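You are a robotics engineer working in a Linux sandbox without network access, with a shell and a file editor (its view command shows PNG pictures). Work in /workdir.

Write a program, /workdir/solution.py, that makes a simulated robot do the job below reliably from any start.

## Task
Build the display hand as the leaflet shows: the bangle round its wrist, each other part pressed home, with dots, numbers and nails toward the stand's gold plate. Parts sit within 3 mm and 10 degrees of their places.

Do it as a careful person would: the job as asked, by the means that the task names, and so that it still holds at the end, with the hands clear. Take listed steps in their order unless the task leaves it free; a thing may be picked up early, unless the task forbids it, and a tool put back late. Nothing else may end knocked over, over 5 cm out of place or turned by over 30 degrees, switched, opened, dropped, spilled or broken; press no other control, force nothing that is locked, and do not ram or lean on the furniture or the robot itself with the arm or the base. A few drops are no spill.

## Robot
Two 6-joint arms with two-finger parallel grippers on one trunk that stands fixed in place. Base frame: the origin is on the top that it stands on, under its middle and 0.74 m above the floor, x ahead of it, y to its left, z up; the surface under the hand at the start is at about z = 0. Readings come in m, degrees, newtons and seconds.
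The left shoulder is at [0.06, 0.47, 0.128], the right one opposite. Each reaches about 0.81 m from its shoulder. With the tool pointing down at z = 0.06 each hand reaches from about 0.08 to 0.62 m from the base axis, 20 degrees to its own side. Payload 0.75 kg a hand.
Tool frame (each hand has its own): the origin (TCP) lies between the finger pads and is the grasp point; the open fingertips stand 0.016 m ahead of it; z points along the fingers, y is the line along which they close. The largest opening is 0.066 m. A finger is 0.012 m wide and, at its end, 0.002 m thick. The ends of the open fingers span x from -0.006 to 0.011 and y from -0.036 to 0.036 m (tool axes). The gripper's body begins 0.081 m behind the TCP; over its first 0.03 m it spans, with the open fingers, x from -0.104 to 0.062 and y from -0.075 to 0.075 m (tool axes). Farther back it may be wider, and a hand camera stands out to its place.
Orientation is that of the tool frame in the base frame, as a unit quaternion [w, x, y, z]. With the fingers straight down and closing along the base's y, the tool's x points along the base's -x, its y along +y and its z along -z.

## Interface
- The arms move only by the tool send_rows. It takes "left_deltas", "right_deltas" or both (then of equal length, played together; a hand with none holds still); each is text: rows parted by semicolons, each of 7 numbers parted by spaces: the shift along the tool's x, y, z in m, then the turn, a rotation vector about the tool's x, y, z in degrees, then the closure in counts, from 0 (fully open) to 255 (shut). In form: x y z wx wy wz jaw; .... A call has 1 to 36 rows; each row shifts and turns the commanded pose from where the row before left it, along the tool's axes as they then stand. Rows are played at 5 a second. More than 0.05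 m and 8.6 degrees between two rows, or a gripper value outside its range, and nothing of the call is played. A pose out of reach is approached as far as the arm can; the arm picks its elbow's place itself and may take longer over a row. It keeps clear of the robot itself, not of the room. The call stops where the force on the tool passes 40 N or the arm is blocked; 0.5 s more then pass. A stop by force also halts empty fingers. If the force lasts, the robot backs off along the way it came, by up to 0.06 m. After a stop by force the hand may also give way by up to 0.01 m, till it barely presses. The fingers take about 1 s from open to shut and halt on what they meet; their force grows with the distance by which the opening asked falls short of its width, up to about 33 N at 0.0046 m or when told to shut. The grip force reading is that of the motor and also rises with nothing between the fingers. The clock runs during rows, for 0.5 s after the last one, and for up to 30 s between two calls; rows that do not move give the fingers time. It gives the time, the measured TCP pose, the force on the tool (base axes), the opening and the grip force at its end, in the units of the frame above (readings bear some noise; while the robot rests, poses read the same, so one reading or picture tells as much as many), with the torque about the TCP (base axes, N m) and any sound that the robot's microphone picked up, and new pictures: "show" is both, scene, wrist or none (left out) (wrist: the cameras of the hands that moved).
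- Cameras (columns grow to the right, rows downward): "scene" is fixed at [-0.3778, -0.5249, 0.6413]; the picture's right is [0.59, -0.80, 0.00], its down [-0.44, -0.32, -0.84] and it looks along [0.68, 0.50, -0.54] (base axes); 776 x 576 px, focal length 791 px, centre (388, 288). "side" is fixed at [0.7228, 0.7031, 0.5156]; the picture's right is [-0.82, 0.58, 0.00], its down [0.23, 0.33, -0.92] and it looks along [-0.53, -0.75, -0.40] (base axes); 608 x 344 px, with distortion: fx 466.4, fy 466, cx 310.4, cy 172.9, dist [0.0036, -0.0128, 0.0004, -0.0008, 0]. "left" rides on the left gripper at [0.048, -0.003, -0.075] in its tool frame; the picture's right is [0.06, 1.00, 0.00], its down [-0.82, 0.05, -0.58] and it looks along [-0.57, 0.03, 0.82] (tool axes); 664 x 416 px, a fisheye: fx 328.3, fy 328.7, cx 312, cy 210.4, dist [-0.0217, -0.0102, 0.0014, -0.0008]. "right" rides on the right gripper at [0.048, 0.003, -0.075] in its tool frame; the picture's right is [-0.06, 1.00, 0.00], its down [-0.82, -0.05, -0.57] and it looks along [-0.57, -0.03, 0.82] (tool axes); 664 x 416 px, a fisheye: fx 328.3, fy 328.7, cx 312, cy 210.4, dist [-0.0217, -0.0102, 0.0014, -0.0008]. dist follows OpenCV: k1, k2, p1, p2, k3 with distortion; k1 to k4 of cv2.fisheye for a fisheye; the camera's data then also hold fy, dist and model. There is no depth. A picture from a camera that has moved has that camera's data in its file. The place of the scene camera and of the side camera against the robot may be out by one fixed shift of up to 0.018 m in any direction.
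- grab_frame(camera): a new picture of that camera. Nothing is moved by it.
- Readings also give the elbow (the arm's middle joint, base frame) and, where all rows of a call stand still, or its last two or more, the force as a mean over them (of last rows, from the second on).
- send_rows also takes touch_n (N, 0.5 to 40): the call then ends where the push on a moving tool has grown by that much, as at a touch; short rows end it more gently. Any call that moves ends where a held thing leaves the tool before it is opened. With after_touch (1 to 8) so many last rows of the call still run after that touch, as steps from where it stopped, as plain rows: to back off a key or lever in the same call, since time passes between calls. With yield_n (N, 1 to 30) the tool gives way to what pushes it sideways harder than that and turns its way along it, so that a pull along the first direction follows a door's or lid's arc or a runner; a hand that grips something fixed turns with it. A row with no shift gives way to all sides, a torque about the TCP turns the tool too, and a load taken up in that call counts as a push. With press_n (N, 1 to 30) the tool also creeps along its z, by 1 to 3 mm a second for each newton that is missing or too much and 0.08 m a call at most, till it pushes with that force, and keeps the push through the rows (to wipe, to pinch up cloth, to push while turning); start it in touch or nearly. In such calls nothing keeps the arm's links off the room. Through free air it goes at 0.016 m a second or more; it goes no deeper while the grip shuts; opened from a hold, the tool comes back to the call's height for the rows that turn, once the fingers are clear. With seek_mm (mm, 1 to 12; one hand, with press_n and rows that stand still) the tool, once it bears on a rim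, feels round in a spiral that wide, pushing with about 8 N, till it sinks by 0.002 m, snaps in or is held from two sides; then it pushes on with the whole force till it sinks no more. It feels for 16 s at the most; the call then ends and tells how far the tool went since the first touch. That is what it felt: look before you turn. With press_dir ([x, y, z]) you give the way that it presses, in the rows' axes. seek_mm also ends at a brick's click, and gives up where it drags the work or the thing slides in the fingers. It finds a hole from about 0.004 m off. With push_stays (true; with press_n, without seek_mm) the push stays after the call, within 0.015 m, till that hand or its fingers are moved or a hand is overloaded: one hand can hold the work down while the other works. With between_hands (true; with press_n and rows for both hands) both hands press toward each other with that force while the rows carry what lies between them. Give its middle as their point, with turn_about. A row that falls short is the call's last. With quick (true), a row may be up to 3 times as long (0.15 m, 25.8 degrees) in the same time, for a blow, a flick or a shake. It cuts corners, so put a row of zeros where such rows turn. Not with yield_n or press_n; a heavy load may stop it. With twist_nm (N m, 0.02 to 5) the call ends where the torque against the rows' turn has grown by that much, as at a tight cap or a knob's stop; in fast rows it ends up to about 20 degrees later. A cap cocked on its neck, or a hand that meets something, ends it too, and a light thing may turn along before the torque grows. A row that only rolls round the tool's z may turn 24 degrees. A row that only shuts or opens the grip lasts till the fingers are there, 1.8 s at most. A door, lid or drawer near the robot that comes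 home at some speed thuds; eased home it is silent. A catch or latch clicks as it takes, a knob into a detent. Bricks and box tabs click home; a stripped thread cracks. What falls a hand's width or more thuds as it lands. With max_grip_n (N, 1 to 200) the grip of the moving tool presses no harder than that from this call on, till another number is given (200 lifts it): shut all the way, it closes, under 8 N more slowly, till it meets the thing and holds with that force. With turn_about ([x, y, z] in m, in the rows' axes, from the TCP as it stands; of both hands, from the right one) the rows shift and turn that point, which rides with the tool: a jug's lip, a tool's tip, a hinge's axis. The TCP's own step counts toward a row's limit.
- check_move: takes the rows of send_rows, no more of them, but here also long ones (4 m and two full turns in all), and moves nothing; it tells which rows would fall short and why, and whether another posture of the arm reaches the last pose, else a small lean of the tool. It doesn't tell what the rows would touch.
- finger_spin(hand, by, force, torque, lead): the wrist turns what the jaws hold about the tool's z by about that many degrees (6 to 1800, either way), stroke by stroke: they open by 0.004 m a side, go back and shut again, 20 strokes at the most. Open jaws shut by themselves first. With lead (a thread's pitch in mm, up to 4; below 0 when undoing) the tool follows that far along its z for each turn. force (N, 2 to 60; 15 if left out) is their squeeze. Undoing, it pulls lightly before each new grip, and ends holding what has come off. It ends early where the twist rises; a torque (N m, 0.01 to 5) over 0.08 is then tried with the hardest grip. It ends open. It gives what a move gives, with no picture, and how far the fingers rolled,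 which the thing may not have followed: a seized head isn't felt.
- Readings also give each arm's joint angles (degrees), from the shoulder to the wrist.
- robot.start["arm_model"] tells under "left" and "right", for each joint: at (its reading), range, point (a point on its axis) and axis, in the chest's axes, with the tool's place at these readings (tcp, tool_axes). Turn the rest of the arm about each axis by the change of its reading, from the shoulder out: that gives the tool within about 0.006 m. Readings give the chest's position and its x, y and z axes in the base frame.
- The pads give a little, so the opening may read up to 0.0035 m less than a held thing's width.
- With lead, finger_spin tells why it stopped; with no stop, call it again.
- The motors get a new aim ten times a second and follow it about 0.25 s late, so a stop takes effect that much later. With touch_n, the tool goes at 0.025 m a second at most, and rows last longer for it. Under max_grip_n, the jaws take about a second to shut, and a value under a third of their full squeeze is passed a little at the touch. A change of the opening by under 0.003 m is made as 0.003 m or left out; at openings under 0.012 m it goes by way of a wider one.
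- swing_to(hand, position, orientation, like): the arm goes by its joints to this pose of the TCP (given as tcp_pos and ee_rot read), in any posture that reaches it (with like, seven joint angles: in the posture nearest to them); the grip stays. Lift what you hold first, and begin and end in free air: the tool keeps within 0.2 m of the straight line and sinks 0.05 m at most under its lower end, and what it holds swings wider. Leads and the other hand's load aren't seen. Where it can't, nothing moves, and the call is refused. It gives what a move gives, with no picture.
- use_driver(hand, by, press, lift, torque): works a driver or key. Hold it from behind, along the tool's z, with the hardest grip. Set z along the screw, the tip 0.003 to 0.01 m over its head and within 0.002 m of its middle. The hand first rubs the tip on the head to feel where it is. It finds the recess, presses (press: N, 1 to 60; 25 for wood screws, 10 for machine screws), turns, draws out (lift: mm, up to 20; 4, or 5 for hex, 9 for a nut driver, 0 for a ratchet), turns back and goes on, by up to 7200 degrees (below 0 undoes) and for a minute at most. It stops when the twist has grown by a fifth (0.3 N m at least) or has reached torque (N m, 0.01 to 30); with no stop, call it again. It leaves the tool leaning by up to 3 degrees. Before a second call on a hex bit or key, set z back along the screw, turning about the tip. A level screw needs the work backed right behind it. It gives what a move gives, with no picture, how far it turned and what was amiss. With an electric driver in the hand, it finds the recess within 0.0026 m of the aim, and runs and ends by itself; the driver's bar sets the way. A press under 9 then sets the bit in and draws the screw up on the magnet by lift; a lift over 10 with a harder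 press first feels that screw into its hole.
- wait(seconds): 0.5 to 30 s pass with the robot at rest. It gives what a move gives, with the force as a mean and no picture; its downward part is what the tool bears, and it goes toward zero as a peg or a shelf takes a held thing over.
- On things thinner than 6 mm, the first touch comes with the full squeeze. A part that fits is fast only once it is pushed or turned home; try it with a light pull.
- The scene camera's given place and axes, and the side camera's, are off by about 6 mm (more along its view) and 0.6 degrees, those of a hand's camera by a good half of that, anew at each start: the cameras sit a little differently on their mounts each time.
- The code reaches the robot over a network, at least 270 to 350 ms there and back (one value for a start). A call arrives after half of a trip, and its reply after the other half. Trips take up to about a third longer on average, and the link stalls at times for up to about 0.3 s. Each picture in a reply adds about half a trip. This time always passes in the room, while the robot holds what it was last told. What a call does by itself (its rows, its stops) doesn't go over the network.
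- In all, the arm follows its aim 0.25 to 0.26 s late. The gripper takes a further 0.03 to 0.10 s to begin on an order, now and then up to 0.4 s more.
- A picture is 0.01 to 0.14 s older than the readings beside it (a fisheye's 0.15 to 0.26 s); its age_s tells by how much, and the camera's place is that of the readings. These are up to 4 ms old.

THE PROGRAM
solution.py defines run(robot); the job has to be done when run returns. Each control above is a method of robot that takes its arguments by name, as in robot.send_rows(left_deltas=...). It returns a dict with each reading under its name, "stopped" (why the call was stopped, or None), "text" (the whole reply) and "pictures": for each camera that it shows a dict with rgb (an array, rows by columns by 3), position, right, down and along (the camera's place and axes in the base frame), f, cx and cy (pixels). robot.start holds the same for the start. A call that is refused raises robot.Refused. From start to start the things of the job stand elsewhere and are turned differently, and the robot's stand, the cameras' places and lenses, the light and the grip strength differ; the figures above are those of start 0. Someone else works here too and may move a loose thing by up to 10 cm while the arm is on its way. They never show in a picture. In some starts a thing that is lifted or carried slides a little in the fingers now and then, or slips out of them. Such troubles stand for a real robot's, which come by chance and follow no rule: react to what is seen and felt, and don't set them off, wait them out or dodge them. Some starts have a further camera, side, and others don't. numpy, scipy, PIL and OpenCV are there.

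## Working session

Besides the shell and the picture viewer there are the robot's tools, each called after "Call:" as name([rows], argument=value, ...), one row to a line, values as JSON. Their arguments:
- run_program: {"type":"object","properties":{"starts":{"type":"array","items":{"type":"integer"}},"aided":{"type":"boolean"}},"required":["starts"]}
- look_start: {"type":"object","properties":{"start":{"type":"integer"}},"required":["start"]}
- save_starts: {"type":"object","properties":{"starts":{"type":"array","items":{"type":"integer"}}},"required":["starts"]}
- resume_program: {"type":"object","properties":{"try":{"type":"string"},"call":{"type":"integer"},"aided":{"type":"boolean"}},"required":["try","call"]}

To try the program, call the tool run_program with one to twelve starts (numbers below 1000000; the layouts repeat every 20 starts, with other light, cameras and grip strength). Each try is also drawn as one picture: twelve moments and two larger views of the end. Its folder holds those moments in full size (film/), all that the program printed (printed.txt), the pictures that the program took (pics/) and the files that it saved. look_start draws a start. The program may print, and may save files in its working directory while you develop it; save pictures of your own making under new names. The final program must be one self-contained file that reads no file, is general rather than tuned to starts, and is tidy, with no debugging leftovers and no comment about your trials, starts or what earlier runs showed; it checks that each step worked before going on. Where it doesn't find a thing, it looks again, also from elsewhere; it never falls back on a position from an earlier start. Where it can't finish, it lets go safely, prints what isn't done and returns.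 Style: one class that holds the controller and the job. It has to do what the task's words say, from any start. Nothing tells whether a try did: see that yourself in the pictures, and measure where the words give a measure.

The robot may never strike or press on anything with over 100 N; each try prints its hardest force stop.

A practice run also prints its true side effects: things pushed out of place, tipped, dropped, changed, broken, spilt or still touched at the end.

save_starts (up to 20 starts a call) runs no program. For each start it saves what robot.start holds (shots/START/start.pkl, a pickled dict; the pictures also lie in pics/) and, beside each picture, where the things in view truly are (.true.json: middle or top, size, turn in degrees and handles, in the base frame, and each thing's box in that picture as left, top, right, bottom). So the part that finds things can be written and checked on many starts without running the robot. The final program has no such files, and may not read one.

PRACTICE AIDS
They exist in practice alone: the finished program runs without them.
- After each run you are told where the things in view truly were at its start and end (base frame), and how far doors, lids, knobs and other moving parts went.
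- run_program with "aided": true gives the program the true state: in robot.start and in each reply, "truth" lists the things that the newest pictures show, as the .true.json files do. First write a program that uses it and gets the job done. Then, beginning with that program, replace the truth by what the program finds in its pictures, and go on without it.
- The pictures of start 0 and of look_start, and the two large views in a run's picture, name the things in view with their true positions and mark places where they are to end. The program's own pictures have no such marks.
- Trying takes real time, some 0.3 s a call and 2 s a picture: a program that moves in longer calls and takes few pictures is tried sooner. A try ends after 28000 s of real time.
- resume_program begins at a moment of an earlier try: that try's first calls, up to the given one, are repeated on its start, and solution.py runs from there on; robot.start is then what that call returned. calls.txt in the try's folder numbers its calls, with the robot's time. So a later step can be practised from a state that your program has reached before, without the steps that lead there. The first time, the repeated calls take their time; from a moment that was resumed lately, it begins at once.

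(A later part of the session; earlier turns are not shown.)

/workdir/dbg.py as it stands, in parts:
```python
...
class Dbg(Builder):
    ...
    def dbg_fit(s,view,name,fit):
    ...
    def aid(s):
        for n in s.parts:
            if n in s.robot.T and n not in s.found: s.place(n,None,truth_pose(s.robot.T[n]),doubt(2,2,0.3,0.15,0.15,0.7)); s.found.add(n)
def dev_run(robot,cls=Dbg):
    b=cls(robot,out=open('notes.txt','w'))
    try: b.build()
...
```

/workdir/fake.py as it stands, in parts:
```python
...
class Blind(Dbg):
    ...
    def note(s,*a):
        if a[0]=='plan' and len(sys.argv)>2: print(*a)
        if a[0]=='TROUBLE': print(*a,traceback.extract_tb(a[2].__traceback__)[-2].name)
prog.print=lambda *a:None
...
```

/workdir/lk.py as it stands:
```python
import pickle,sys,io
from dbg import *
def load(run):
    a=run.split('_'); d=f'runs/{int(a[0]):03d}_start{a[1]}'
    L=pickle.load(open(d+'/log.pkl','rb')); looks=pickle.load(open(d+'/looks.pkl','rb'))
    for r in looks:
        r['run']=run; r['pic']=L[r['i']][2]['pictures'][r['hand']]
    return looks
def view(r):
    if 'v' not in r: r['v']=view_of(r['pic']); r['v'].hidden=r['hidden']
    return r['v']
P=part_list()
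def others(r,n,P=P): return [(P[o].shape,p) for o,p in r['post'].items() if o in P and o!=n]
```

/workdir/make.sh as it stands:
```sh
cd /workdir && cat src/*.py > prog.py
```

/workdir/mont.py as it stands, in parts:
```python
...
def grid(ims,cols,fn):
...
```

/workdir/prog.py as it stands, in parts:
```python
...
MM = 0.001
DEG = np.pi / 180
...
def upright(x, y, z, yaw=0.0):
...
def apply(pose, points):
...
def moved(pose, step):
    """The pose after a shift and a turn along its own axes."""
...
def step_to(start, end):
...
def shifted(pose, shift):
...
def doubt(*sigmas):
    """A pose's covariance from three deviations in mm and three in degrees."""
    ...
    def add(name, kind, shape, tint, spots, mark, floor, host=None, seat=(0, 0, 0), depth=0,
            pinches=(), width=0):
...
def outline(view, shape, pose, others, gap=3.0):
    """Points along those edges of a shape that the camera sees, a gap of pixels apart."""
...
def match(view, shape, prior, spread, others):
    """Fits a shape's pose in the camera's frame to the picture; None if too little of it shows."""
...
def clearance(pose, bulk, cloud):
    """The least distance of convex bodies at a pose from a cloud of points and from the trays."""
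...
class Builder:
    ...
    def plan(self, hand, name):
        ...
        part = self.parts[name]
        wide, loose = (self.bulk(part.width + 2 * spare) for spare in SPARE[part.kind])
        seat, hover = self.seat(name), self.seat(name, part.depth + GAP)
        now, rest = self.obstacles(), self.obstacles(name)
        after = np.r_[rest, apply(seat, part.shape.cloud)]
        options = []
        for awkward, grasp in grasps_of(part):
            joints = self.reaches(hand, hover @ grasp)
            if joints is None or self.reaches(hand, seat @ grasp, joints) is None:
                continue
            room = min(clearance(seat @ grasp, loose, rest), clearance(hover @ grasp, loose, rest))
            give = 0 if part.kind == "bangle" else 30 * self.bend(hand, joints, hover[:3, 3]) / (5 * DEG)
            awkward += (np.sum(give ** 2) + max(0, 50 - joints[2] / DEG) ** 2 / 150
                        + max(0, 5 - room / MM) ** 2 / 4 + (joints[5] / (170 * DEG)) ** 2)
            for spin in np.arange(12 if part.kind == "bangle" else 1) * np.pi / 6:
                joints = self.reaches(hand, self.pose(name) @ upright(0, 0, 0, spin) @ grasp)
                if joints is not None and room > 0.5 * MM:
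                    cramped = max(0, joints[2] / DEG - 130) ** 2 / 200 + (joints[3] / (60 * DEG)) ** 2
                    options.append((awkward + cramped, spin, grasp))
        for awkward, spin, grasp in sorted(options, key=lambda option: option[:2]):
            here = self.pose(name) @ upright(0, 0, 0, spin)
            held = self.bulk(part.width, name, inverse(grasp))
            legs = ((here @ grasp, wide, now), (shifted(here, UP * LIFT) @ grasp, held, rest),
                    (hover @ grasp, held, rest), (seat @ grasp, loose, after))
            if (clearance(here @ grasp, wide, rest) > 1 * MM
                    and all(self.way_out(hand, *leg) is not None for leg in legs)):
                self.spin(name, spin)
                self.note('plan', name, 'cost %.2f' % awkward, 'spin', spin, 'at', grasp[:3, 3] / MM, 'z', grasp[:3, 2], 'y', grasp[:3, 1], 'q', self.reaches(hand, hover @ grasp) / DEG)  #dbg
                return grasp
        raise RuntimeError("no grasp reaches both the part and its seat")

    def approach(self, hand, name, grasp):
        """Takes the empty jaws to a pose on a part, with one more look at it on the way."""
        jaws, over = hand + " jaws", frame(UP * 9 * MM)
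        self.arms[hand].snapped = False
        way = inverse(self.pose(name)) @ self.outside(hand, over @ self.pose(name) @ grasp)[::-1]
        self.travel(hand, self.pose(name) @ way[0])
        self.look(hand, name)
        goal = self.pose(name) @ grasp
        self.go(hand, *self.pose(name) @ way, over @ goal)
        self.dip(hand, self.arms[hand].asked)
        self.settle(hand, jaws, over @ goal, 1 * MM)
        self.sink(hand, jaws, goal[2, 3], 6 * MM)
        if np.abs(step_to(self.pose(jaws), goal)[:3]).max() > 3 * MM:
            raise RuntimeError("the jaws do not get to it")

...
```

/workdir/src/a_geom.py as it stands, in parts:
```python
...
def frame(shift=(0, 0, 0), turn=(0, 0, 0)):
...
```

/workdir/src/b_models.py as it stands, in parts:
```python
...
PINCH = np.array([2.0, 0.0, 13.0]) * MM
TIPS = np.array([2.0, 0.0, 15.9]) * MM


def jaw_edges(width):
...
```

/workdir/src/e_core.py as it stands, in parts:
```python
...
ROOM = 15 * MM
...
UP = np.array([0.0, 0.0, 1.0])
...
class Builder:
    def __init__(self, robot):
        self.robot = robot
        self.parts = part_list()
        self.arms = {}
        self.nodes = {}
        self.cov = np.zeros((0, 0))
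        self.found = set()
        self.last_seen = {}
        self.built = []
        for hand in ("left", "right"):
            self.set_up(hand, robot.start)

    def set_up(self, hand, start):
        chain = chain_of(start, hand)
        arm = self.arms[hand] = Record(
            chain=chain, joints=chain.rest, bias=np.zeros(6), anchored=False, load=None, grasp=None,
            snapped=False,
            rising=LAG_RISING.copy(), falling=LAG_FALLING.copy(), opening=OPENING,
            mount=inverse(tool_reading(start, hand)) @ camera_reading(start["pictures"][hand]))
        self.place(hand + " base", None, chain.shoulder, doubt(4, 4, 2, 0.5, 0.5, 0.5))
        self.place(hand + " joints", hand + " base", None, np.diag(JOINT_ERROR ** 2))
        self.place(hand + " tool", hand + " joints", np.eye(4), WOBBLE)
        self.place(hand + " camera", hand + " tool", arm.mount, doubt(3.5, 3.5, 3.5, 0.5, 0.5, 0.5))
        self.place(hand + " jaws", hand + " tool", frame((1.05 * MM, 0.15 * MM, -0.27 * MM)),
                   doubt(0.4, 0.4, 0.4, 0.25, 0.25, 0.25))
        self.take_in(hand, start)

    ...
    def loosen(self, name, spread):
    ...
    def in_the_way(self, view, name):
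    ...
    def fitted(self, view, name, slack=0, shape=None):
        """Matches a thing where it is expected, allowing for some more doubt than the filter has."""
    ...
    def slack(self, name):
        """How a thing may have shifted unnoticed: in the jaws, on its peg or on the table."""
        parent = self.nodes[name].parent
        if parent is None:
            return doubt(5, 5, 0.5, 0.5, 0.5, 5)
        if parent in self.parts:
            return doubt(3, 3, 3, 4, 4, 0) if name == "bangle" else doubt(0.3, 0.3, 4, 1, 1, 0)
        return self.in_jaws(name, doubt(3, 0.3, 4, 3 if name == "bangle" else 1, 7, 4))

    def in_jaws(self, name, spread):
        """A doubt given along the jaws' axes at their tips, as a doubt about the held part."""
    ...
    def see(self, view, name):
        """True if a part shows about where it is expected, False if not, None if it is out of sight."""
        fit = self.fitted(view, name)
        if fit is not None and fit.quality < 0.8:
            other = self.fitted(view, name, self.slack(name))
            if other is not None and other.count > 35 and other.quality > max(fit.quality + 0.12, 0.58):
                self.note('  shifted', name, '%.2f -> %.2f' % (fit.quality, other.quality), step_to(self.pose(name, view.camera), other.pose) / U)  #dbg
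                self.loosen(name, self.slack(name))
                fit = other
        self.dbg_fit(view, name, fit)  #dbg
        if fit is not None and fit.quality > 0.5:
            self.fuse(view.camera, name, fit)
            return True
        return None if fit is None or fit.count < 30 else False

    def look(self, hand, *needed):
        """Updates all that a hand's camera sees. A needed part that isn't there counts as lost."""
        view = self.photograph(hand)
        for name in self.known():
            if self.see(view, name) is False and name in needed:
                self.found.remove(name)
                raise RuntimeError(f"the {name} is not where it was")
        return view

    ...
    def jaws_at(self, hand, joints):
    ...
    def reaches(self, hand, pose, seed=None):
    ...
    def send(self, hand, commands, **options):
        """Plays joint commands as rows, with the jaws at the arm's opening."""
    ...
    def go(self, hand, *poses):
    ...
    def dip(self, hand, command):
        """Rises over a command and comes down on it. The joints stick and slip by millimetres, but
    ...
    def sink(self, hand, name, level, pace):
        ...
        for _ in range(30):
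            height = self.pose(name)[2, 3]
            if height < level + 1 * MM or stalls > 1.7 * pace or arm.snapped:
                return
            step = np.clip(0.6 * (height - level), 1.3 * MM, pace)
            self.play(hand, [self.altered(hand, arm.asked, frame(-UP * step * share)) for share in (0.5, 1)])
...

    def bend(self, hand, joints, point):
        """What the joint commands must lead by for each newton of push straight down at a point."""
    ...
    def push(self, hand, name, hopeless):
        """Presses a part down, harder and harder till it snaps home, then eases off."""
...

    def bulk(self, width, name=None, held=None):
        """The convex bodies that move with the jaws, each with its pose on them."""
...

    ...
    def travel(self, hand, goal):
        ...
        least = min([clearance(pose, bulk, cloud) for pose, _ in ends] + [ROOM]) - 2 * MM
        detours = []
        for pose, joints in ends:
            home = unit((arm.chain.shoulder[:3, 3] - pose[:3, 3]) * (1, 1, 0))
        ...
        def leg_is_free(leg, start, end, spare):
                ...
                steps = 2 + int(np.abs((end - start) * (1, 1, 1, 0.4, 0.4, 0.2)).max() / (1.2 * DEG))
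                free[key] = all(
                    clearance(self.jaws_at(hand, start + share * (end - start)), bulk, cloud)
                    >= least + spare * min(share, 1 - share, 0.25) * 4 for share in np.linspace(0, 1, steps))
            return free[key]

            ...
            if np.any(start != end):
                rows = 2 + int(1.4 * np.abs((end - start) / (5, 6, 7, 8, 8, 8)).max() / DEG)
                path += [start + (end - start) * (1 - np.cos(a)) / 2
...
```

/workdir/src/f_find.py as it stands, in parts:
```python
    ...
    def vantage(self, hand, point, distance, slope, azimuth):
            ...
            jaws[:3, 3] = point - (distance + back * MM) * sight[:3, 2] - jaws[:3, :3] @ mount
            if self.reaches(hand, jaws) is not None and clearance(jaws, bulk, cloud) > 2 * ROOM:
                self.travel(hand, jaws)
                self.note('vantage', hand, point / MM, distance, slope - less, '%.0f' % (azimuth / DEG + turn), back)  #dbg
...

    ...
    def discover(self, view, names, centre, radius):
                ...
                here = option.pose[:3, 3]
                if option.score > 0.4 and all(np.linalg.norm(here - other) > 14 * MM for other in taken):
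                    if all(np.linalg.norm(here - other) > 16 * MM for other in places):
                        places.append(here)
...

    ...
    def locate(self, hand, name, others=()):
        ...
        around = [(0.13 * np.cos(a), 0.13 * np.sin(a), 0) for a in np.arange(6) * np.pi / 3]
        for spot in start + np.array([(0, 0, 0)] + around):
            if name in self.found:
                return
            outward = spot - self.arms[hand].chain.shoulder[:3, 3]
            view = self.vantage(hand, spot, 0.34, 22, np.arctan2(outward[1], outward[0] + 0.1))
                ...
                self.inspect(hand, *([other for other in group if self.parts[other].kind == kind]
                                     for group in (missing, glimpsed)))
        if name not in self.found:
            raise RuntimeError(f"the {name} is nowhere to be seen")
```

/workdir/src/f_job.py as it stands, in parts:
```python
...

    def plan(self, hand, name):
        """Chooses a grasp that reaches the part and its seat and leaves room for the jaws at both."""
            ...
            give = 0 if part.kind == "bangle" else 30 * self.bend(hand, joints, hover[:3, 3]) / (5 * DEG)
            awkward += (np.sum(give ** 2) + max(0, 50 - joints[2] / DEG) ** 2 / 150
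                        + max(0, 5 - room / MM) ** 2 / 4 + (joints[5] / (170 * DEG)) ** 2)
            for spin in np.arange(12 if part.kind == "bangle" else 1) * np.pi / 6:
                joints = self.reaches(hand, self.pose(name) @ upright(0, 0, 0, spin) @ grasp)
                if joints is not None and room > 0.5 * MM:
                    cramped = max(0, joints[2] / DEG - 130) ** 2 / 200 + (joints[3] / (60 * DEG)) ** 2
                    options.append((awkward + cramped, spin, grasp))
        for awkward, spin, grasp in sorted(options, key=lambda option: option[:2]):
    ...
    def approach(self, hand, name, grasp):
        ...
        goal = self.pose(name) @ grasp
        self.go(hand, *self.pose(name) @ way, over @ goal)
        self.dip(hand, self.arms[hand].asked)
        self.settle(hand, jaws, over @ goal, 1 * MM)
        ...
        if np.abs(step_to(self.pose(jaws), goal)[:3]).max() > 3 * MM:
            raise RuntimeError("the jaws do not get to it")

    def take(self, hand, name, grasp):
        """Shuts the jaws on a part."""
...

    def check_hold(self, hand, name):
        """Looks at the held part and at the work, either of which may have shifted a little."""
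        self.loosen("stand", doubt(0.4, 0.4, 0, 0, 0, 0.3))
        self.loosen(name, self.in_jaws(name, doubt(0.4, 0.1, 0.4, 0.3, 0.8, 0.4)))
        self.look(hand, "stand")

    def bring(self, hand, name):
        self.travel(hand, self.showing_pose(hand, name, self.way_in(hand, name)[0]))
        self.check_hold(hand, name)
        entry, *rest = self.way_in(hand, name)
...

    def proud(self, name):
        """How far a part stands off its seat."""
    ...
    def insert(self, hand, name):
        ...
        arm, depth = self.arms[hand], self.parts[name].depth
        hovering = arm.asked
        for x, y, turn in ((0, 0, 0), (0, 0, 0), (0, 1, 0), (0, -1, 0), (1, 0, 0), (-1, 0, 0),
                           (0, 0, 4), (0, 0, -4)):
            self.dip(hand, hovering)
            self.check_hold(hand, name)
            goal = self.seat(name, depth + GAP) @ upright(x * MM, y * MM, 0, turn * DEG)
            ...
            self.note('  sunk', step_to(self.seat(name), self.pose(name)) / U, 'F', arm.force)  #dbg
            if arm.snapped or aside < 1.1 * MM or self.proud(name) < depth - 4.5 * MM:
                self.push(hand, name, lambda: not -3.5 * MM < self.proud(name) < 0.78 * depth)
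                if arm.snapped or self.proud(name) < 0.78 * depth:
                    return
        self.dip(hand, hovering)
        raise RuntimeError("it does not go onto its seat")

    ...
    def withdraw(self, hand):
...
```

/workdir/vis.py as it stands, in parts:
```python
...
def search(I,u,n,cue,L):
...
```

```bash
cd /workdir && python3 - <<'EOF'
def sub(f,a,b):
    s=open(f).read(); assert s.count(a)==1,(f,a,s.count(a)); open(f,'w').write(s.replace(a,b))
E='src/e_core.py'; F='src/f_find.py'; J='src/f_job.py'; G='src/g_main.py'; B='src/b_models.py'
sub(B,"""TIPS = np.array([2.0, 0.0, 15.9]) * MM
""","""TIPS = np.array([2.0, 0.0, 15.9]) * MM
EXTREMES = np.array([(0, 0, 16), (0, 75, -81), (0, -75, -81), (-104, 0, -95), (70, 0, -70)]) * MM
""")
sub(E,"""        self.last_seen = {}
""","""        self.last_seen = {}
        self.homes = {}
        self.bounds = np.array([0.35, 0.3, 0.35])  # of the work: ahead, to the left, to the right
        self.shunned = []
""")
sub(E,'''        """How a thing may have shifted unnoticed: in the jaws, on its peg or on the table."""
        parent = self.nodes[name].parent
        if parent is None:
            return doubt(5, 5, 0.5, 0.5, 0.5, 5)
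        if parent in self.parts:
            return doubt(3, 3, 3, 4, 4, 0) if name == "bangle" else doubt(0.3, 0.3, 4, 1, 1, 0)
''','''        """How a loose thing may have shifted unnoticed: in the jaws, on its seat or on the table."""
        parent = self.nodes[name].parent
        if parent is None:
            return doubt(5, 5, 0.5, 0.5, 0.5, 5)
        if parent in self.parts:
            return doubt(3, 3, 3, 4, 4, 0) if name == "bangle" else doubt(0.3, 0.3, 4, 1, 1, 0)
''')
sub(E,'''        fit = self.fitted(view, name)
        if fit is not None and fit.quality < 0.8:
            other''','''        if name == self.arms[view.hand].load:
            shape, pose = self.parts[name].shape, self.pose(name, view.camera)
            plain, whole = (len(outline(view, shape, pose, others).cue)
                            for others in (self.in_the_way(view, name), []))
            if plain < 0.8 * whole:
                return None
            self.loosen(name, self.in_jaws(name, doubt(0.4, 0.1, 0.4, 0.3, 0.8, 0.4)))
        fit = self.fitted(view, name)
        if fit is not None and fit.quality < 0.8 and (name not in self.built or name == "bangle"):
            other''')
sub(E,'''            if height < level + 1 * MM or stalls > 1.7 * pace or arm.snapped:
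                return
''','''            if height < level + 1 * MM or stalls > (1.7 * pace if arm.force[2] < 14 else 0) or arm.snapped:
                return
''')
sub(E,'''    def bulk(self, width''','''    def beyond(self, points):
        """How far points lie outside the space over the work, where other things may stand."""
        (x, y, z), (ahead, left, right) = np.transpose(points), self.bounds
        return np.maximum(np.maximum(np.minimum(x - z / 3 - ahead, 0.28 - z),
                                     np.minimum(np.maximum(y - left, -y - right), 0.17 - z)), 0)

    def stake_out(self):
        """The work reaches a little past the places where its parts were first found."""
        for name in self.found - set(self.homes):
            self.homes[name] = self.pose(name)
            x, y, _ = apply(self.homes[name], self.parts[name].shape.cloud).T
            self.bounds = np.maximum(self.bounds, np.max([x, y, -y], 1) + 0.045)

    def bulk(self, width''')
sub(E,'''        detours = []
''','''        outmost = max(self.beyond(apply(pose, EXTREMES)).max() for pose, _ in ends)
        detours = []
''')
sub(E,'''                free[key] = all(
                    clearance(self.jaws_at(hand, start + share * (end - start)), bulk, cloud)
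                    >= least + spare * min(share, 1 - share, 0.25) * 4 for share in np.linspace(0, 1, steps))
''','''                poses = ((self.jaws_at(hand, start + share * (end - start)), min(share, 1 - share, 0.25))
                         for share in np.linspace(0, 1, steps))
                free[key] = all(self.beyond(apply(pose, EXTREMES)).max() < outmost + 10 * MM
                                and clearance(pose, bulk, cloud) >= least + 4 * spare * share
                                for pose, share in poses)
''')
sub(E,'''                rows = 2 + int(1.4 * np.abs''','''                rows = 2 + int((2.5 if outmost else 1.4) * np.abs''')
sub(F,'''            if self.reaches(hand, jaws) is not None and clearance(jaws, bulk, cloud) > 2 * ROOM:
''','''            if (self.beyond(apply(jaws, EXTREMES)).max() <= max(0, self.beyond(point) - 0.04)
                    and self.reaches(hand, jaws) is not None and clearance(jaws, bulk, cloud) > 2 * ROOM):
''')
sub(F,'''                if option.score > 0.4 and all(np.linalg.norm(here - other) > 14 * MM for other in taken):
''','''                if (option.score > 0.4 and (name not in self.homes or here[0] < self.bounds[0] + 0.045)
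                        and all(np.linalg.norm(here - other) > 14 * MM for other in taken)):
''')
sub(F,'''        for spot in start + np.array([(0, 0, 0)] + around):
            if name in self.found:
                return
''','''        for spot in np.clip(start + np.array([(0, 0, 0)] + around), (0.1, -1, 0), (self.bounds[0], 1, 0)):
            if name in self.found:
                return
''')
sub(F,'''                                     for group in (missing, glimpsed)))
''','''                                     for group in (missing, glimpsed)))
            self.stake_out()
''')
sub(J,'''            awkward += (np.sum(give ** 2) + max(0, 50 - joints[2] / DEG) ** 2 / 150
''','''            awkward += (np.sum(give ** 2) + max(0, 50 - joints[2] / DEG) ** 2 / 150 + self.risk(seat @ grasp)
''')
sub(J,'''                joints = self.reaches(hand, self.pose(name) @ upright(0, 0, 0, spin) @ grasp)
                if joints''','''                pose = self.pose(name) @ upright(0, 0, 0, spin) @ grasp
                joints = self.reaches(hand, pose)
                if joints''')
sub(J,"options.append((awkward + cramped, spin, grasp))","options.append((awkward + cramped + self.risk(pose), spin, grasp))")
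sub(J,'''    def plan(self, hand, name):''','''    def risk(self, pose):
        """A cost for jaws that reach outside the work, or go where they have not got to before."""
        near = [np.abs(step_to(pose, other) / ([0.02] * 3 + [0.4] * 3)).max() < 1 for other in self.shunned]
        return np.sum((self.beyond(apply(pose, EXTREMES)) / 0.02) ** 2) + 3 * sum(near)

    def plan(self, hand, name):''')
sub(J,'''        self.go(hand, *self.pose(name) @ way, over @ goal)
''','''        self.shunned.append(goal)
        self.go(hand, *self.pose(name) @ way, over @ goal)
''')
sub(J,'''            raise RuntimeError("the jaws do not get to it")
''','''            raise RuntimeError("the jaws do not get to it")
        self.shunned.pop()
''')
sub(J,'''    def check_hold(self, hand, name):
        """Looks at the held part and at the work, either of which may have shifted a little."""
        self.loosen("stand", doubt(0.4, 0.4, 0, 0, 0, 0.3))
        self.loosen(name, self.in_jaws(name, doubt(0.4, 0.1, 0.4, 0.3, 0.8, 0.4)))
''','''    def check_hold(self, hand):
        """Looks at the held part and at the work, either of which may have shifted a little."""
        self.loosen("stand", doubt(0.4, 0.4, 0, 0, 0, 0.3))
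''')
s=open(J).read().replace("self.check_hold(hand, name)","self.check_hold(hand)"); open(J,'w').write(s)
sub(J,'''        hovering = arm.asked
        for x, y, turn in ((0, 0, 0), (0, 0, 0), (0, 1, 0), (0, -1, 0), (1, 0, 0), (-1, 0, 0),
                           (0, 0, 4), (0, 0, -4)):
            self.dip(hand, hovering)
''','''        hovering, entered = arm.asked, max(depth - 4.5 * MM, 6.2 * MM)
        for count, (x, y, turn) in enumerate(((0, 0, 0), (0, 0, 0), (0, 0, 0), (0, 1, 0), (0, -1, 0),
                                              (1, 0, 0), (-1, 0, 0), (0, 0, 4), (0, 0, -4))):
            if count in (2, 5):
                self.dip(hand, hovering)
                self.withdraw(hand)
                self.bring(hand, name)
                hovering = arm.asked
            self.dip(hand, hovering)
''')
sub(J,'''            if arm.snapped or aside < 1.1 * MM or self.proud(name) < depth - 4.5 * MM:
                self.push(hand, name, lambda: not -3.5 * MM < self.proud(name) < 0.78 * depth)
                if arm.snapped or self.proud(name) < 0.78 * depth:
                    return
''','''            if arm.snapped or aside < 1.1 * MM or self.proud(name) < entered:
                self.push(hand, name, lambda: not -4.5 * MM < self.proud(name) < entered)
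                if arm.snapped or self.proud(name) < entered:
                    return
''')
EOF
sh make.sh; python3 - <<'EOF'
import re
t=open('/workdir/runs/014_start205/notes.txt').read().split('\n')
cur=''
for l in t:
    if '=====' in l: print(); print(l.split('===== ')[1],end=': ')
    m=re.search(r'(sunk|push) \[(.*?)\] F \[(.*?)\]',l)
    if m:
        v=[float(x) for x in m.group(2).split()]; f=[float(x) for x in m.group(3).split()]
        print('%s(%.1f,%.1f,%.1f|%.0f)'%(m.group(1)[0],*v[:3],f[2]),end=' ')
    if 'snap' in l: print('SNAP',end=' ')
EOF
```

```text
wrist 0: s(-0.8,-1.5,1.3|13) p(-1.1,-1.6,1.2|11) p(-1.1,-1.6,1.2|17) SNAP p(-0.6,-1.1,0.1|24) 
bangle 0: s(-1.4,0.3,1.0|2) 
palm 0: s(-0.6,-0.7,16.7|6) p(-0.6,-0.8,16.7|3) s(-0.9,-0.4,16.7|8) p(-1.0,-0.4,16.7|6) s(-1.1,1.6,16.5|10) s(0.2,-1.1,1.4|11) p(0.2,-1.2,1.4|9) p(0.1,-1.0,1.3|15) p(0.2,-1.1,1.2|17) SNAP p(0.3,-0.9,0.3|22) 
thumb 0: s(-0.6,-0.6,7.7|17) SNAP p(-0.6,0.0,-1.1|7) 
little 0: s(0.1,0.0,0.4|7) p(-0.0,0.0,0.3|6) p(-0.4,0.0,0.3|9) SNAP p(-0.7,0.3,-0.7|18) 
index 0: s(0.1,-0.3,10.7|10) p(0.0,-0.2,10.5|8) s(-0.9,0.2,5.1|8) p(-1.3,0.2,4.9|9) p(-1.4,0.2,4.8|14) p(-1.8,0.2,4.8|12) p(-1.8,0.4,4.7|18) p(-2.3,0.3,4.6|22) SNAP p(-1.9,0.8,-5.0|20) 
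ring 0: s(-0.6,-0.2,-0.1|2) p(-1.0,0.2,-1.9|6) p(-1.1,0.3,-1.8|7) p(-1.4,0.5,-1.8|10) p(-2.0,0.5,-1.9|13) p(-3.3,0.8,-2.4|14) SNAP p(-3.6,0.9,-2.8|18) 
middle 0: s(0.0,-0.3,-1.1|4) p(-0.2,-0.1,-1.7|8) p(-0.4,-0.1,-1.7|8) p(-0.7,0.1,-1.8|11) p(-1.1,0.2,-1.9|16) SNAP p(-1.3,0.2,-2.7|20) 
thumb nail 0: s(-0.3,-0.6,0.2|10) SNAP p(-0.6,-0.4,-1.5|10) 
little nail 0: s(0.7,0.1,0.8|9) p(0.3,0.2,0.8|4) SNAP p(-0.1,0.1,-2.5|7) 
index nail 0: s(0.5,0.1,3.7|8) p(0.2,0.2,2.9|7) p(-0.1,0.5,2.4|7) p(-0.4,0.6,1.5|13) SNAP p(-1.2,0.5,-1.9|13) 
ring nail 0: s(0.4,-0.1,-0.4|8) SNAP p(0.4,-0.2,-1.9|13) 
middle nail 0: s(-0.1,-0.1,3.7|8) p(-0.3,-0.1,3.6|5) p(-0.5,0.4,2.3|4) SNAP p(-1.6,0.4,-1.3|6) 
```

```bash
cd /workdir && cat > t26.py <<'EOF'
from lk import *
for run in ('14_200','14_205','14_219'):
    for r in load(run):
        n=r['load']
        if not n: continue
        p,c,sl=r['prior'][n]; v=view(r)
        a=len(outline(v,P[n].shape,p,others(r,n)).cue); b=len(outline(v,P[n].shape,p,[]).cue)
        if a>=0.8*b: continue
        line='%s %s %d %d/%d'%(run,n,r['i'],a,b)
        for dz in (0,-3,3,-6,6):
            q=moved(p,np.array([0,0,dz*MM,0,0,0]))
            f=match(v,P[n].shape,q,c,others(r,n)); g=match(v,P[n].shape,q,c+doubt(0,0,5,0,0,0),others(r,n))
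            line+=' | %.2f>%.2f %.1f'%(f.quality if f else 0,g.quality,step_to(p,g.pose)[2]/MM) if g else ' | -'
        print(line)
EOF
python3 t26.py | cut -c1-230
```

```text
14_200 thumb 178 74/99 | 0.86>0.86 0.9 | 0.80>0.86 0.8 | 0.87>0.86 0.9 | 0.29>0.86 0.8 | 0.20>0.85 1.0
14_200 little 213 42/69 | 0.82>0.82 0.2 | 0.78>0.82 0.2 | 0.79>0.82 0.3 | 0.21>0.82 0.1 | 0.23>0.81 0.3
14_200 little 223 44/68 | 0.85>0.85 0.5 | 0.80>0.85 0.4 | 0.87>0.85 0.6 | 0.18>0.86 0.4 | 0.13>0.86 0.7
14_200 little 235 46/71 | 0.76>0.74 0.5 | 0.70>0.74 0.5 | 0.73>0.74 0.6 | 0.16>0.75 0.4 | 0.15>0.73 0.7
14_200 little 244 44/70 | 0.73>0.72 0.6 | 0.68>0.70 0.5 | 0.76>0.74 0.7 | 0.14>0.70 0.4 | 0.08>0.73 1.0
14_205 thumb 198 62/86 | 0.86>0.86 0.6 | 0.84>0.86 0.6 | 0.84>0.86 0.6 | 0.15>0.86 0.6 | 0.33>0.86 0.7
14_205 thumb 202 39/87 | 0.85>0.86 0.6 | 0.70>0.83 0.5 | 0.81>0.85 0.7 | 0.18>0.85 0.5 | 0.42>0.85 0.7
14_205 little 235 57/74 | 0.58>0.58 -0.1 | 0.52>0.57 -0.1 | 0.39>0.58 -0.0 | 0.31>0.56 -0.1 | 0.25>0.58 0.0
14_205 index 265 48/83 | 0.79>0.79 -0.1 | 0.79>0.80 -0.2 | 0.68>0.79 -0.1 | 0.22>0.80 -0.2 | 0.23>0.79 -0.0
14_205 index 281 58/87 | 0.81>0.81 -0.0 | 0.78>0.82 -0.1 | 0.78>0.80 -0.0 | 0.27>0.81 -0.0 | 0.30>0.80 0.1
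14_205 ring 322 59/90 | 0.61>0.60 0.2 | 0.32>0.60 0.1 | 0.31>0.61 0.2 | 0.26>0.60 0.1 | 0.30>0.61 0.3
14_205 middle 357 53/93 | 0.60>0.56 0.2 | 0.52>0.60 0.2 | 0.31>0.57 0.3 | 0.23>0.59 0.1 | 0.31>0.56 0.4
14_205 thumb nail 395 10/47 | - | - | - | - | -
14_205 little nail 429 41/53 | 0.69>0.67 -0.1 | 0.41>0.67 -0.2 | 0.68>0.67 -0.1 | 0.35>0.67 -0.2 | 0.06>0.69 -0.1
14_205 index nail 465 18/48 | 0.65>0.69 0.8 | 0.54>0.69 -1.0 | 0.36>0.66 0.8 | 0.76>0.67 0.2 | 0.23>0.65 0.9
14_205 ring nail 501 33/51 | 0.82>0.80 0.1 | 0.51>0.81 0.1 | 0.78>0.81 0.1 | 0.41>0.82 0.1 | 0.13>0.81 0.2
14_205 middle nail 540 22/48 | 0.75>0.75 0.2 | 0.55>0.75 0.1 | 0.47>0.78 0.2 | 0.62>0.74 0.0 | 0.35>0.78 0.3
14_219 thumb 177 69/96 | 0.71>0.71 0.3 | 0.41>0.71 0.3 | 0.71>0.72 0.3 | 0.48>0.71 0.2 | 0.23>0.72 0.4
14_219 little 219 45/74 | 0.82>0.81 0.1 | 0.78>0.82 0.0 | 0.73>0.81 0.1 | 0.08>0.81 0.0 | 0.15>0.80 0.2
```

```bash
cd /workdir && cat > ed.py <<'EOF'
def sub(f,a,b):
    s=open(f).read(); assert s.count(a)==1,(f,a,s.count(a)); open(f,'w').write(s.replace(a,b))
A='src/a_geom.py'; C='src/c_vision.py'; D='src/d_misc.py'; E='src/e_core.py'; F='src/f_find.py'; J='src/f_job.py'; G='src/g_main.py'; B='src/b_models.py'
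EOF
python3 - <<'EOF'
from ed import *
sub(E,'''        if name == self.arms[view.hand].load:
            shape, pose = self.parts[name].shape, self.pose(name, view.camera)
            plain, whole = (len(outline(view, shape, pose, others).cue)
                            for others in (self.in_the_way(view, name), []))
            if plain < 0.8 * whole:
                return None
            self.loosen(name, self.in_jaws(name, doubt(0.4, 0.1, 0.4, 0.3, 0.8, 0.4)))
''','')
sub(E,'''    def look(self, hand, *needed):''','''    def see_held(self, view, name):
        """Where a held part's foot doesn't stand out, the rest tells only how far up or down it is."""
        shape, pose = self.parts[name].shape, self.pose(name, view.camera)
        plain, whole = (len(outline(view, shape, pose, others).cue)
                        for others in (self.in_the_way(view, name), []))
        if plain >= 0.8 * whole:
            self.loosen(name, self.in_jaws(name, doubt(0.4, 0.1, 0.4, 0.3, 0.8, 0.4)))
            return self.see(view, name)
        fit = self.fitted(view, name, doubt(0, 0, 5, 0, 0, 0))
        self.dbg_fit(view, name, fit)  #dbg
        slid = step_to(pose, fit.pose)[2] if fit is not None and fit.quality > 0.55 else 0
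        if abs(slid) > 1.8 * MM:
            self.note('  slid', name, '%.1f' % (slid / MM))  #dbg
            self.nodes[name].pose = self.nodes[name].pose @ frame(UP * slid)
        return None

    def look(self, hand, *needed):''')
sub(E,'''            if self.see(view, name) is False and name in needed:
''','''            see = self.see_held if name == self.arms[hand].load else self.see
            if see(view, name) is False and name in needed:
''')
sub(J,'''            if arm.snapped or aside < 1.1 * MM or self.proud(name) < entered:
                self.push(hand, name, lambda: not -4.5 * MM < self.proud(name) < entered)
                if arm.snapped or self.proud(name) < entered:
                    return
''','''            if aside < 1.1 * MM or self.proud(name) < entered:
                limit = entered if count < 2 else max(entered, depth - 2.2 * MM)
                self.push(hand, name, lambda: not -4.5 * MM < self.proud(name) < limit)
            if not arm.snapped and self.proud(name) < entered:
                self.look(hand)
            if arm.snapped or self.proud(name) < entered:
                return
''')
sub(E,'''        arm = self.arms[hand]
        for _ in range(7):
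            more = 4.5 * self.bend(hand, arm.joints, self.pose(name)[:3, 3])
            going = not arm.snapped and self.send(hand, [arm.asked + more * k for k in (0.5, 1, 1)])
''','''        arm = self.arms[hand]
        for _ in range(7):
            more = 4.5 * self.bend(hand, arm.joints, self.pose(name)[:3, 3])
            going = not arm.snapped and self.send(hand, [arm.asked + more * k for k in (0.5, 1, 1)])
''')
sub(J,'''            if aside < 1.1 * MM or self.proud(name) < entered:
                limit''','''            if arm.snapped or aside < 1.1 * MM or self.proud(name) < entered:
                limit''')
EOF
sh make.sh; (timeout 560 python3 fake.py 'range(0,10)' v > v/f1.txt 2>&1 &  timeout 560 python3 fake.py 'range(10,20)' v > v/f2.txt 2>&1; wait); grep -v '^plan' v/f1.txt v/f2.txt | cut -c1-140; grep -h '^plan' v/f1.txt v/f2.txt | python3 -c "
import sys,re,collections
d=collections.defaultdict(list)
for l in sys.stdin: m=re.match(r'plan (.*) cost (\S+)',l); d[m.group(1)].append(float(m.group(2)))
for k,v in d.items(): print(k,len(v),'median %.1f max %.1f'%(sorted(v)[len(v)//2],max(v)))"
```

```text
v/f1.txt:0 13 sim 736 s 318 calls cpu 16
v/f1.txt:1 13 sim 749 s 328 calls cpu 16
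v/f1.txt:2 13 sim 725 s 317 calls cpu 16
v/f1.txt:3 13 sim 705 s 313 calls cpu 16
v/f1.txt:4 13 sim 851 s 339 calls cpu 15
v/f1.txt:5 13 sim 859 s 349 calls cpu 16
v/f1.txt:6 13 sim 706 s 322 calls cpu 16
v/f1.txt:7 13 sim 762 s 332 calls cpu 14
v/f1.txt:8 13 sim 714 s 315 calls cpu 16
v/f1.txt:TROUBLE middle a move leads out of reach dip
v/f1.txt:TROUBLE middle a move leads out of reach dip
v/f1.txt:TROUBLE middle a move leads out of reach dip
v/f1.txt:9 13 sim 897 s 365 calls cpu 17
v/f2.txt:10 13 sim 722 s 314 calls cpu 15
v/f2.txt:11 13 sim 804 s 330 calls cpu 16
v/f2.txt:12 13 sim 707 s 319 calls cpu 14
v/f2.txt:13 13 sim 752 s 326 calls cpu 16
v/f2.txt:14 13 sim 749 s 323 calls cpu 16
v/f2.txt:15 13 sim 857 s 336 calls cpu 16
v/f2.txt:16 13 sim 778 s 327 calls cpu 15
v/f2.txt:TROUBLE thumb no free way bring
v/f2.txt:17 13 sim 824 s 339 calls cpu 16
v/f2.txt:18 13 sim 762 s 324 calls cpu 16
v/f2.txt:TROUBLE index nail a move leads out of reach dip
v/f2.txt:TROUBLE index nail a move leads out of reach dip
v/f2.txt:TROUBLE index nail a move leads out of reach dip
v/f2.txt:TROUBLE index nail a move leads out of reach dip
v/f2.txt:TROUBLE index nail a move leads out of reach dip
v/f2.txt:TROUBLE index nail a move leads out of reach dip
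v/f2.txt:19 10 sim 649 s 290 calls cpu 15
wrist 20 median 0.9 max 2.9
bangle 20 median 2.7 max 9.3
palm 20 median 1.1 max 10.1
thumb 20 median 1.8 max 14.2
little 20 median 0.7 max 11.6
index 20 median 0.7 max 8.0
ring 20 median 0.7 max 9.2
middle 20 median 1.3 max 10.1
thumb nail 20 median 0.9 max 5.0
little nail 20 median 1.8 max 11.3
index nail 20 median 4.7 max 23.9
ring nail 19 median 0.9 max 6.2
middle nail 19 median 0.8 max 6.7
```

```bash
cd /workdir && python3 - <<'EOF'
from ed import *
sub(J,"""self.note('plan', name, 'cost %.2f' % awkward, 'spin', spin,""","""self.note('plan', name, 'cost %.2f' % awkward, 'risk %.1f %.1f' % (self.risk(here @ grasp), self.risk(seat @ grasp)), 'spin %.1f' % spin,""")
EOF
sh make.sh; (python3 fake.py '[9,17]' v > v/f1.txt & python3 fake.py '[19,4]' v >v/f2.txt; wait); cat v/f1.txt v/f2.txt | awk '!/^plan/ || $4+0>3 || $5+0>3' | sed 's/ at .* z / z /' | cut -c1-150; git diff 2>/dev/null | head -1; mkdir -p /tmp/o && cp prog014.py /tmp/o/prog.py && cp dbg.py fake.py /tmp/o/ && cd /tmp/o && python3 fake.py '[19]' v | grep 'index nail'
```

```text
plan bangle cost 9.26 risk 7.8 0.0 spin 4.7 z [ 0.1 -0.3 -0.9] y [ 0.   0.9 -0.3] q [  72.7   38.7   58.8  -16.    95.9 -156.1]
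plan palm cost 4.10 risk 3.4 0.0 spin 0.0 z [-0.1  0.  -1. ] y [-0. -1.  0.] q [62.4 21.2 73.3 -1.3 79.7 12.5]
plan thumb cost 6.84 risk 4.9 0.0 spin 0.0 z [-0. -0. -1.] y [ 0.3 -1.   0. ] q [60.5 41.3 41.1  0.1 97.5 95.5]
plan little cost 11.21 risk 7.7 0.0 spin 0.0 z [ 0.3 -0.2 -0.9] y [0.5 0.9 0. ] q [ 65.3  36.6  43.5  10.7  84.2 -34.4]
plan index cost 5.60 risk 4.4 0.0 spin 0.0 z [ 0.1 -0.2 -1. ] y [0.9 0.5 0. ] q [62.7 33.2 46.2  1.5 88.7 -7.2]
plan ring cost 8.65 risk 5.0 0.0 spin 0.0 z [ 0.3 -0.2 -0.9] y [0.5 0.9 0. ] q [ 63.1  34.7  43.8  11.3  86.2 -36.1]
plan middle cost 10.05 risk 5.5 0.0 spin 0.0 z [ 0.2 -0.1 -1. ] y [0.5 0.9 0. ] q [ 62.7  41.3  29.2   7.3  99.9 -35.5]
TROUBLE middle a move leads out of reach dip
TROUBLE middle a move leads out of reach dip
TROUBLE middle a move leads out of reach dip
plan little nail cost 11.31 risk 0.0 0.0 spin 0.0 z [ 0.4 -0.1 -0.9] y [0.3 1.  0. ] q [ 61.8  35.9  43.4  20.6  84.7 -52.2]
plan index nail cost 3.32 risk 0.0 0.0 spin 0.0 z [ 0.2 -0.1 -1. ] y [0.5 0.9 0. ] q [ 60.5  37.9  34.8   7.6  97.9 -37.8]
plan ring nail cost 6.19 risk 0.0 0.0 spin 0.0 z [-0.  -0.3 -0.9] y [ 1. -0.  0.] q [70.5 34.6 40.7 -9.5 88.2 29.4]
plan middle nail cost 4.69 risk 0.0 0.0 spin 0.0 z [ 0.1 -0.3 -0.9] y [1.  0.3 0. ] q [66.6 29.8 47.7 -3.8 83.9 11.4]
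9 13 sim 897 s 365 calls cpu 15
plan palm cost 8.32 risk 4.3 0.0 spin 0.0 z [ 0.1  0.1 -1. ] y [0.  1.  0.1] q [ 62.6  40.9  40.4   2.7  89.9 -66.6]
plan thumb cost 14.22 risk 8.0 0.0 spin 0.0 z [ 0. -0. -1.] y [0.3 1.  0. ] q [  58.6   47.6   29.4   -0.   102.9 -157.4]
TROUBLE thumb no free way bring
plan little cost 4.54 risk 2.4 0.0 spin 0.0 z [ 0.1  0.1 -1. ] y [-0.7  0.7  0. ] q [ 62.6  31.2  51.5  -6.8 107.2 145.2]
plan index cost 3.63 risk 1.2 0.0 spin 0.0 z [-0.1  0.1 -1. ] y [-0.7 -0.7  0. ] q [ 62.5  33.1  46.3 -10.   93.8  55.2]
plan ring cost 3.15 risk 2.4 0.0 spin 0.0 z [-0. -0. -1.] y [ 0.7 -0.7  0. ] q [ 59.7  29.1  51.3  -0.   99.7 -36.3]
plan middle cost 6.35 risk 4.2 0.0 spin 0.0 z [ 0. -0. -1.] y [0.5 0.9 0. ] q [  59.4   34.7   40.3   -0.   105.  -141.7]
plan little nail cost 4.22 risk 2.0 0.0 spin 0.0 z [ 0.2 -0.1 -1. ] y [0.3 1.  0. ] q [  58.    33.3   44.8    4.8  112.9 -156.6]
plan index nail cost 23.86 risk 21.3 0.0 spin 0.0 z [-0.1  0.  -1. ] y [-0. -1.  0.] q [ 59.1  36.6  36.4  -0.9 101.    7.9]
17 13 sim 824 s 339 calls cpu 16
plan bangle cost 4.15 risk 1.0 0.0 spin 1.6 z [-0.1  0.3 -0.9] y [-0.  -0.9 -0.3] q [ 75.   11.9 102.5 -16.2  49.9 119.7]
plan middle cost 3.38 risk 2.2 0.0 spin 0.0 z [-0.1 -0.  -1. ] y [ 0.3 -1.   0. ] q [69.8 33.6 42.4 -2.  98.4 19.4]
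plan index nail cost 11.37 risk 5.7 0.0 spin 0.0 z [-0.1 -0.1 -1. ] y [ 0.5 -0.9  0. ] q [ 68.   41.2  28.   -0.3 104.8   2.8]
TROUBLE index nail a move leads out of reach dip
TROUBLE index nail a move leads out of reach dip
TROUBLE index nail a move leads out of reach dip
TROUBLE index nail a move leads out of reach dip
TROUBLE index nail a move leads out of reach dip
TROUBLE index nail a move leads out of reach dip
19 10 sim 649 s 290 calls cpu 14
plan bangle cost 8.05 risk 7.4 0.0 spin 4.7 z [-0.1 -0.3 -0.9] y [-0.  -0.9  0.3] q [ 74.4  20.5  89.5 -19.7  59.1 -11.1]
plan palm cost 8.97 risk 5.4 0.0 spin 0.0 z [-0.   0.1 -1. ] y [-0.  -1.  -0.1] q [ 61.3  34.8  51.    6.   97.8 -31.1]
plan thumb cost 11.86 risk 6.4 0.0 spin 0.0 z [ 0.3  0.2 -0.9] y [-0.5  0.9  0. ] q [ 56.1  19.1  80.3  17.4  71.9 -65.1]
plan little cost 11.56 risk 5.9 0.0 spin 0.0 z [ 0.3  0.2 -0.9] y [-0.5  0.9  0. ] q [ 61.   38.6  40.   15.6  90.5 -54.4]
plan index cost 7.97 risk 5.2 0.0 spin 0.0 z [ 0.1  0.1 -1. ] y [-0.7  0.7  0. ] q [ 59.6  29.   53.4  11.4  93.9 -71.3]
plan ring cost 9.25 risk 5.5 0.0 spin 0.0 z [ 0.2  0.1 -1. ] y [-0.5  0.9  0. ] q [ 62.3  38.9  34.9   9.9  99.  -52.6]
plan middle cost 7.15 risk 4.7 0.0 spin 0.0 z [ 0.2  0.1 -1. ] y [-0.5  0.9  0. ] q [ 61.3  32.4  45.1   9.9  95.6 -54.2]
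4 13 sim 851 s 339 calls cpu 14
plan index nail cost 3.09 spin 0.0 at [ 0.7  0.2 23.1] z [-0.2 -0.1 -1. ] y [ 0.3 -1.   0. ] q [69.3 32.4 44.5 -3.9 91.8 18.7]
```

```bash
cd /workdir && python3 - <<'EOF'
from mont import *
import glob
f=sorted(glob.glob('runs/014_start219/film/*.png')); print([x.split('/')[-1] for x in f])
ims=[cv2.imread(x) for x in (f[3],f[8])]
grid([cv2.resize(i,None,fx=700/i.shape[1],fy=700/i.shape[1]) for i in ims],2,'v/m.png')
EOF
```

```text
['00_0s.png', '01_27s.png', '02_68s.png', '03_90s.png', '04_118s.png', '05_172s.png', '06_215s.png', '07_301s.png', '08_376s.png', '09_464s.png', '10_641s.png', '11_676s.png']
```

View /workdir/v/m.png

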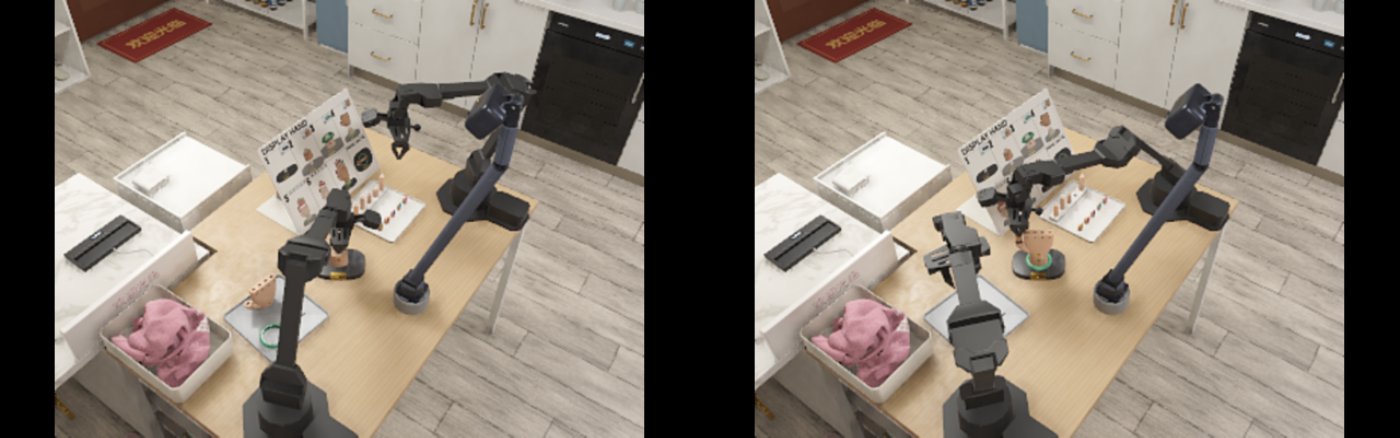

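```bash
cd /workdir && python3 - <<'EOF'
from ed import *
sub(E,'''        return np.maximum(np.maximum(np.minimum(x - z / 3 - ahead, 0.28 - z),
                                     np.minimum(np.maximum(y - left, -y - right), 0.17 - z)), 0)
''','''        aside = np.maximum(y - left, -y - right)
        return np.max([np.minimum(x - z / 3 - ahead, 0.28 - z), 0 * z,
                       np.min([aside, 0.08 + 0.7 * aside - z, 0.17 - z], 0)], 0)
''')
sub(E,"np.max([x, y, -y], 1) + 0.045)","np.max([x, y, -y], 1) + 0.055)")
sub(F,"self.bounds[0] + 0.045","self.bounds[0] + 0.035")
sub(J,"EXTREMES)) / 0.02) ** 2)","EXTREMES)) / 0.025) ** 2)")
sub(J,'''            if joints is None or self.reaches(hand, seat @ grasp, joints) is None:
                continue
''','''            if joints is None or any(self.reaches(hand, pose @ grasp, joints) is None
                                     for pose in (seat, shifted(hover, UP * 15 * MM))):
                continue
''')
EOF
sh make.sh; cat > fk.sh <<'EOF'
(timeout 560 python3 fake.py 'range(0,10)' v > v/f1.txt 2>&1 &  timeout 560 python3 fake.py 'range(10,20)' v > v/f2.txt 2>&1; wait); cat v/f1.txt v/f2.txt | grep -v '^plan' | awk '/sim/{printf "%s:%s/%s ",$1,$2,$4; next} {print}' | cut -c1-400; echo; grep -h '^plan' v/f1.txt v/f2.txt | python3 -c "
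import sys,re,collections
d=collections.defaultdict(list)
for l in sys.stdin: m=re.match(r'plan (.*) cost (\S+) risk (\S+)',l); d[m.group(1)].append((float(m.group(2)),float(m.group(3))))
print('; '.join('%s %.1f/%.1f r%.1f'%(k,sorted(v)[len(v)//2][0],max(v)[0],max(x[1] for x in v)) for k,v in d.items()))"
EOF
sh fk.sh
```

```text
0:13/711 1:13/737 2:13/693 3:13/683 4:13/865 TROUBLE bangle the jaws do not get to it take
5:13/879 6:13/671 TROUBLE bangle the jaws do not get to it take
7:13/778 8:13/684 9:13/853 10:13/715 11:13/795 12:13/700 13:13/743 14:13/713 15:13/835 16:13/751 17:13/729 18:13/730 19:13/687 

wrist 0.9/2.9 r0.0; bangle 2.2/2.9 r1.9; palm 1.1/8.8 r5.7; thumb 1.4/9.3 r6.6; little 0.7/9.5 r4.9; index 0.7/5.8 r4.8; ring 0.7/7.3 r3.7; middle 0.9/8.4 r6.4; thumb nail 0.9/5.0 r0.0; little nail 1.2/11.3 r0.5; index nail 2.3/8.3 r5.8; ring nail 0.9/6.2 r0.0; middle nail 0.8/6.7 r0.0
```

```bash
cd /workdir && python3 - <<'EOF'
from ed import *
sub('dbg.py',"doubt(2,2,0.3,0.15,0.15,0.7)); s.found.add(n)\n","doubt(2,2,0.3,0.15,0.15,0.7)); s.found.add(n)\n        s.stake_out()\n")
sub(J,'''        if np.abs(step_to(self.pose(jaws), goal)[:3]).max() > 3 * MM:
''','''        self.note('  at', step_to(goal, self.pose(jaws)) / U, 'q', self.arms[hand].joints / DEG)  #dbg
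        if np.abs(step_to(self.pose(jaws), goal)[:3]).max() > 3 * MM:
''')
sub('fake.py',"        if a[0]=='TROUBLE'","        if len(sys.argv)>3: print(*a)\n        if a[0]=='TROUBLE'")
EOF
sh make.sh; sh fk.sh; python3 fake.py '[5]' v v | grep -A14 'bangle 0' | cut -c1-150
```

```text
0:13/700 1:13/730 2:13/693 3:13/685 4:13/823 TROUBLE bangle the jaws do not get to it take
5:13/832 6:13/671 TROUBLE bangle the jaws do not get to it take
7:13/773 8:13/670 9:13/809 10:13/718 11:13/756 12:13/692 13:13/743 14:13/714 15:13/747 16:13/734 17:13/693 18:13/723 19:13/683 

wrist 0.9/2.9 r0.0; bangle 0.9/2.9 r0.1; palm 0.9/4.6 r0.0; thumb 0.8/4.3 r0.0; little 0.7/2.9 r0.0; index 0.7/1.6 r0.0; ring 0.7/2.0 r0.0; middle 0.7/5.7 r0.0; thumb nail 0.9/5.0 r0.0; little nail 1.1/11.3 r0.0; index nail 1.9/7.8 r0.2; ring nail 0.9/6.2 r0.0; middle nail 0.8/6.7 r0.0
===== bangle 0
plan bangle cost 0.61 risk 0.0 0.0 spin 4.7 at [-0.6 38.3 20.1] z [-0.1 -0.3 -0.9] y [-0.  -0.9  0.3] q [ 77.8  20.3  89.8 -18.8  57.5 -15.9]
plan bangle cost 0.61 risk 0.0 0.0 spin 4.7 at [-0.6 38.3 20.1] z [-0.1 -0.3 -0.9] y [-0.  -0.9  0.3] q [ 77.8  20.3  89.8 -18.8  57.5 -15.9]
  miss left jaws [-1.  -1.6  0.1] [ 0.   0.  -0.3]
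  miss left jaws [ 0.2 -1.1  0.3] [-0.2 -0.  -0.3]
  miss left jaws [ 0.7 -1.3  0.6] [-0.3 -0.1 -0.2]
  miss left jaws [ 1.2 -1.8  0.9] [-0.6 -0.2 -0.3]
  miss left jaws [ 0.1 -0.4  0.1] [-0.6 -0.2 -0.3]
  at [-1.5 -3.  -0.9 -0.   0.1 -0.4] q [ 54.7  11.  121.  -17.1  63.4  67.8]
TROUBLE bangle the jaws do not get to it
TROUBLE bangle the jaws do not get to it take
===== bangle 1
plan bangle cost 0.71 risk 0.0 0.0 spin 5.8 at [-0.6 38.3 20.1] z [-0.1 -0.3 -0.9] y [-0.  -0.9  0.3] q [ 77.8  20.3  89.8 -18.8  57.5 -15.9]
plan bangle cost 0.71 risk 0.0 0.0 spin 5.8 at [-0.6 38.3 20.1] z [-0.1 -0.3 -0.9] y [-0.  -0.9  0.3] q [ 77.8  20.3  89.8 -18.8  57.5 -15.9]
  miss left jaws [-0.8 -1.4 -0.1] [ 0.1  0.  -0.4]
```

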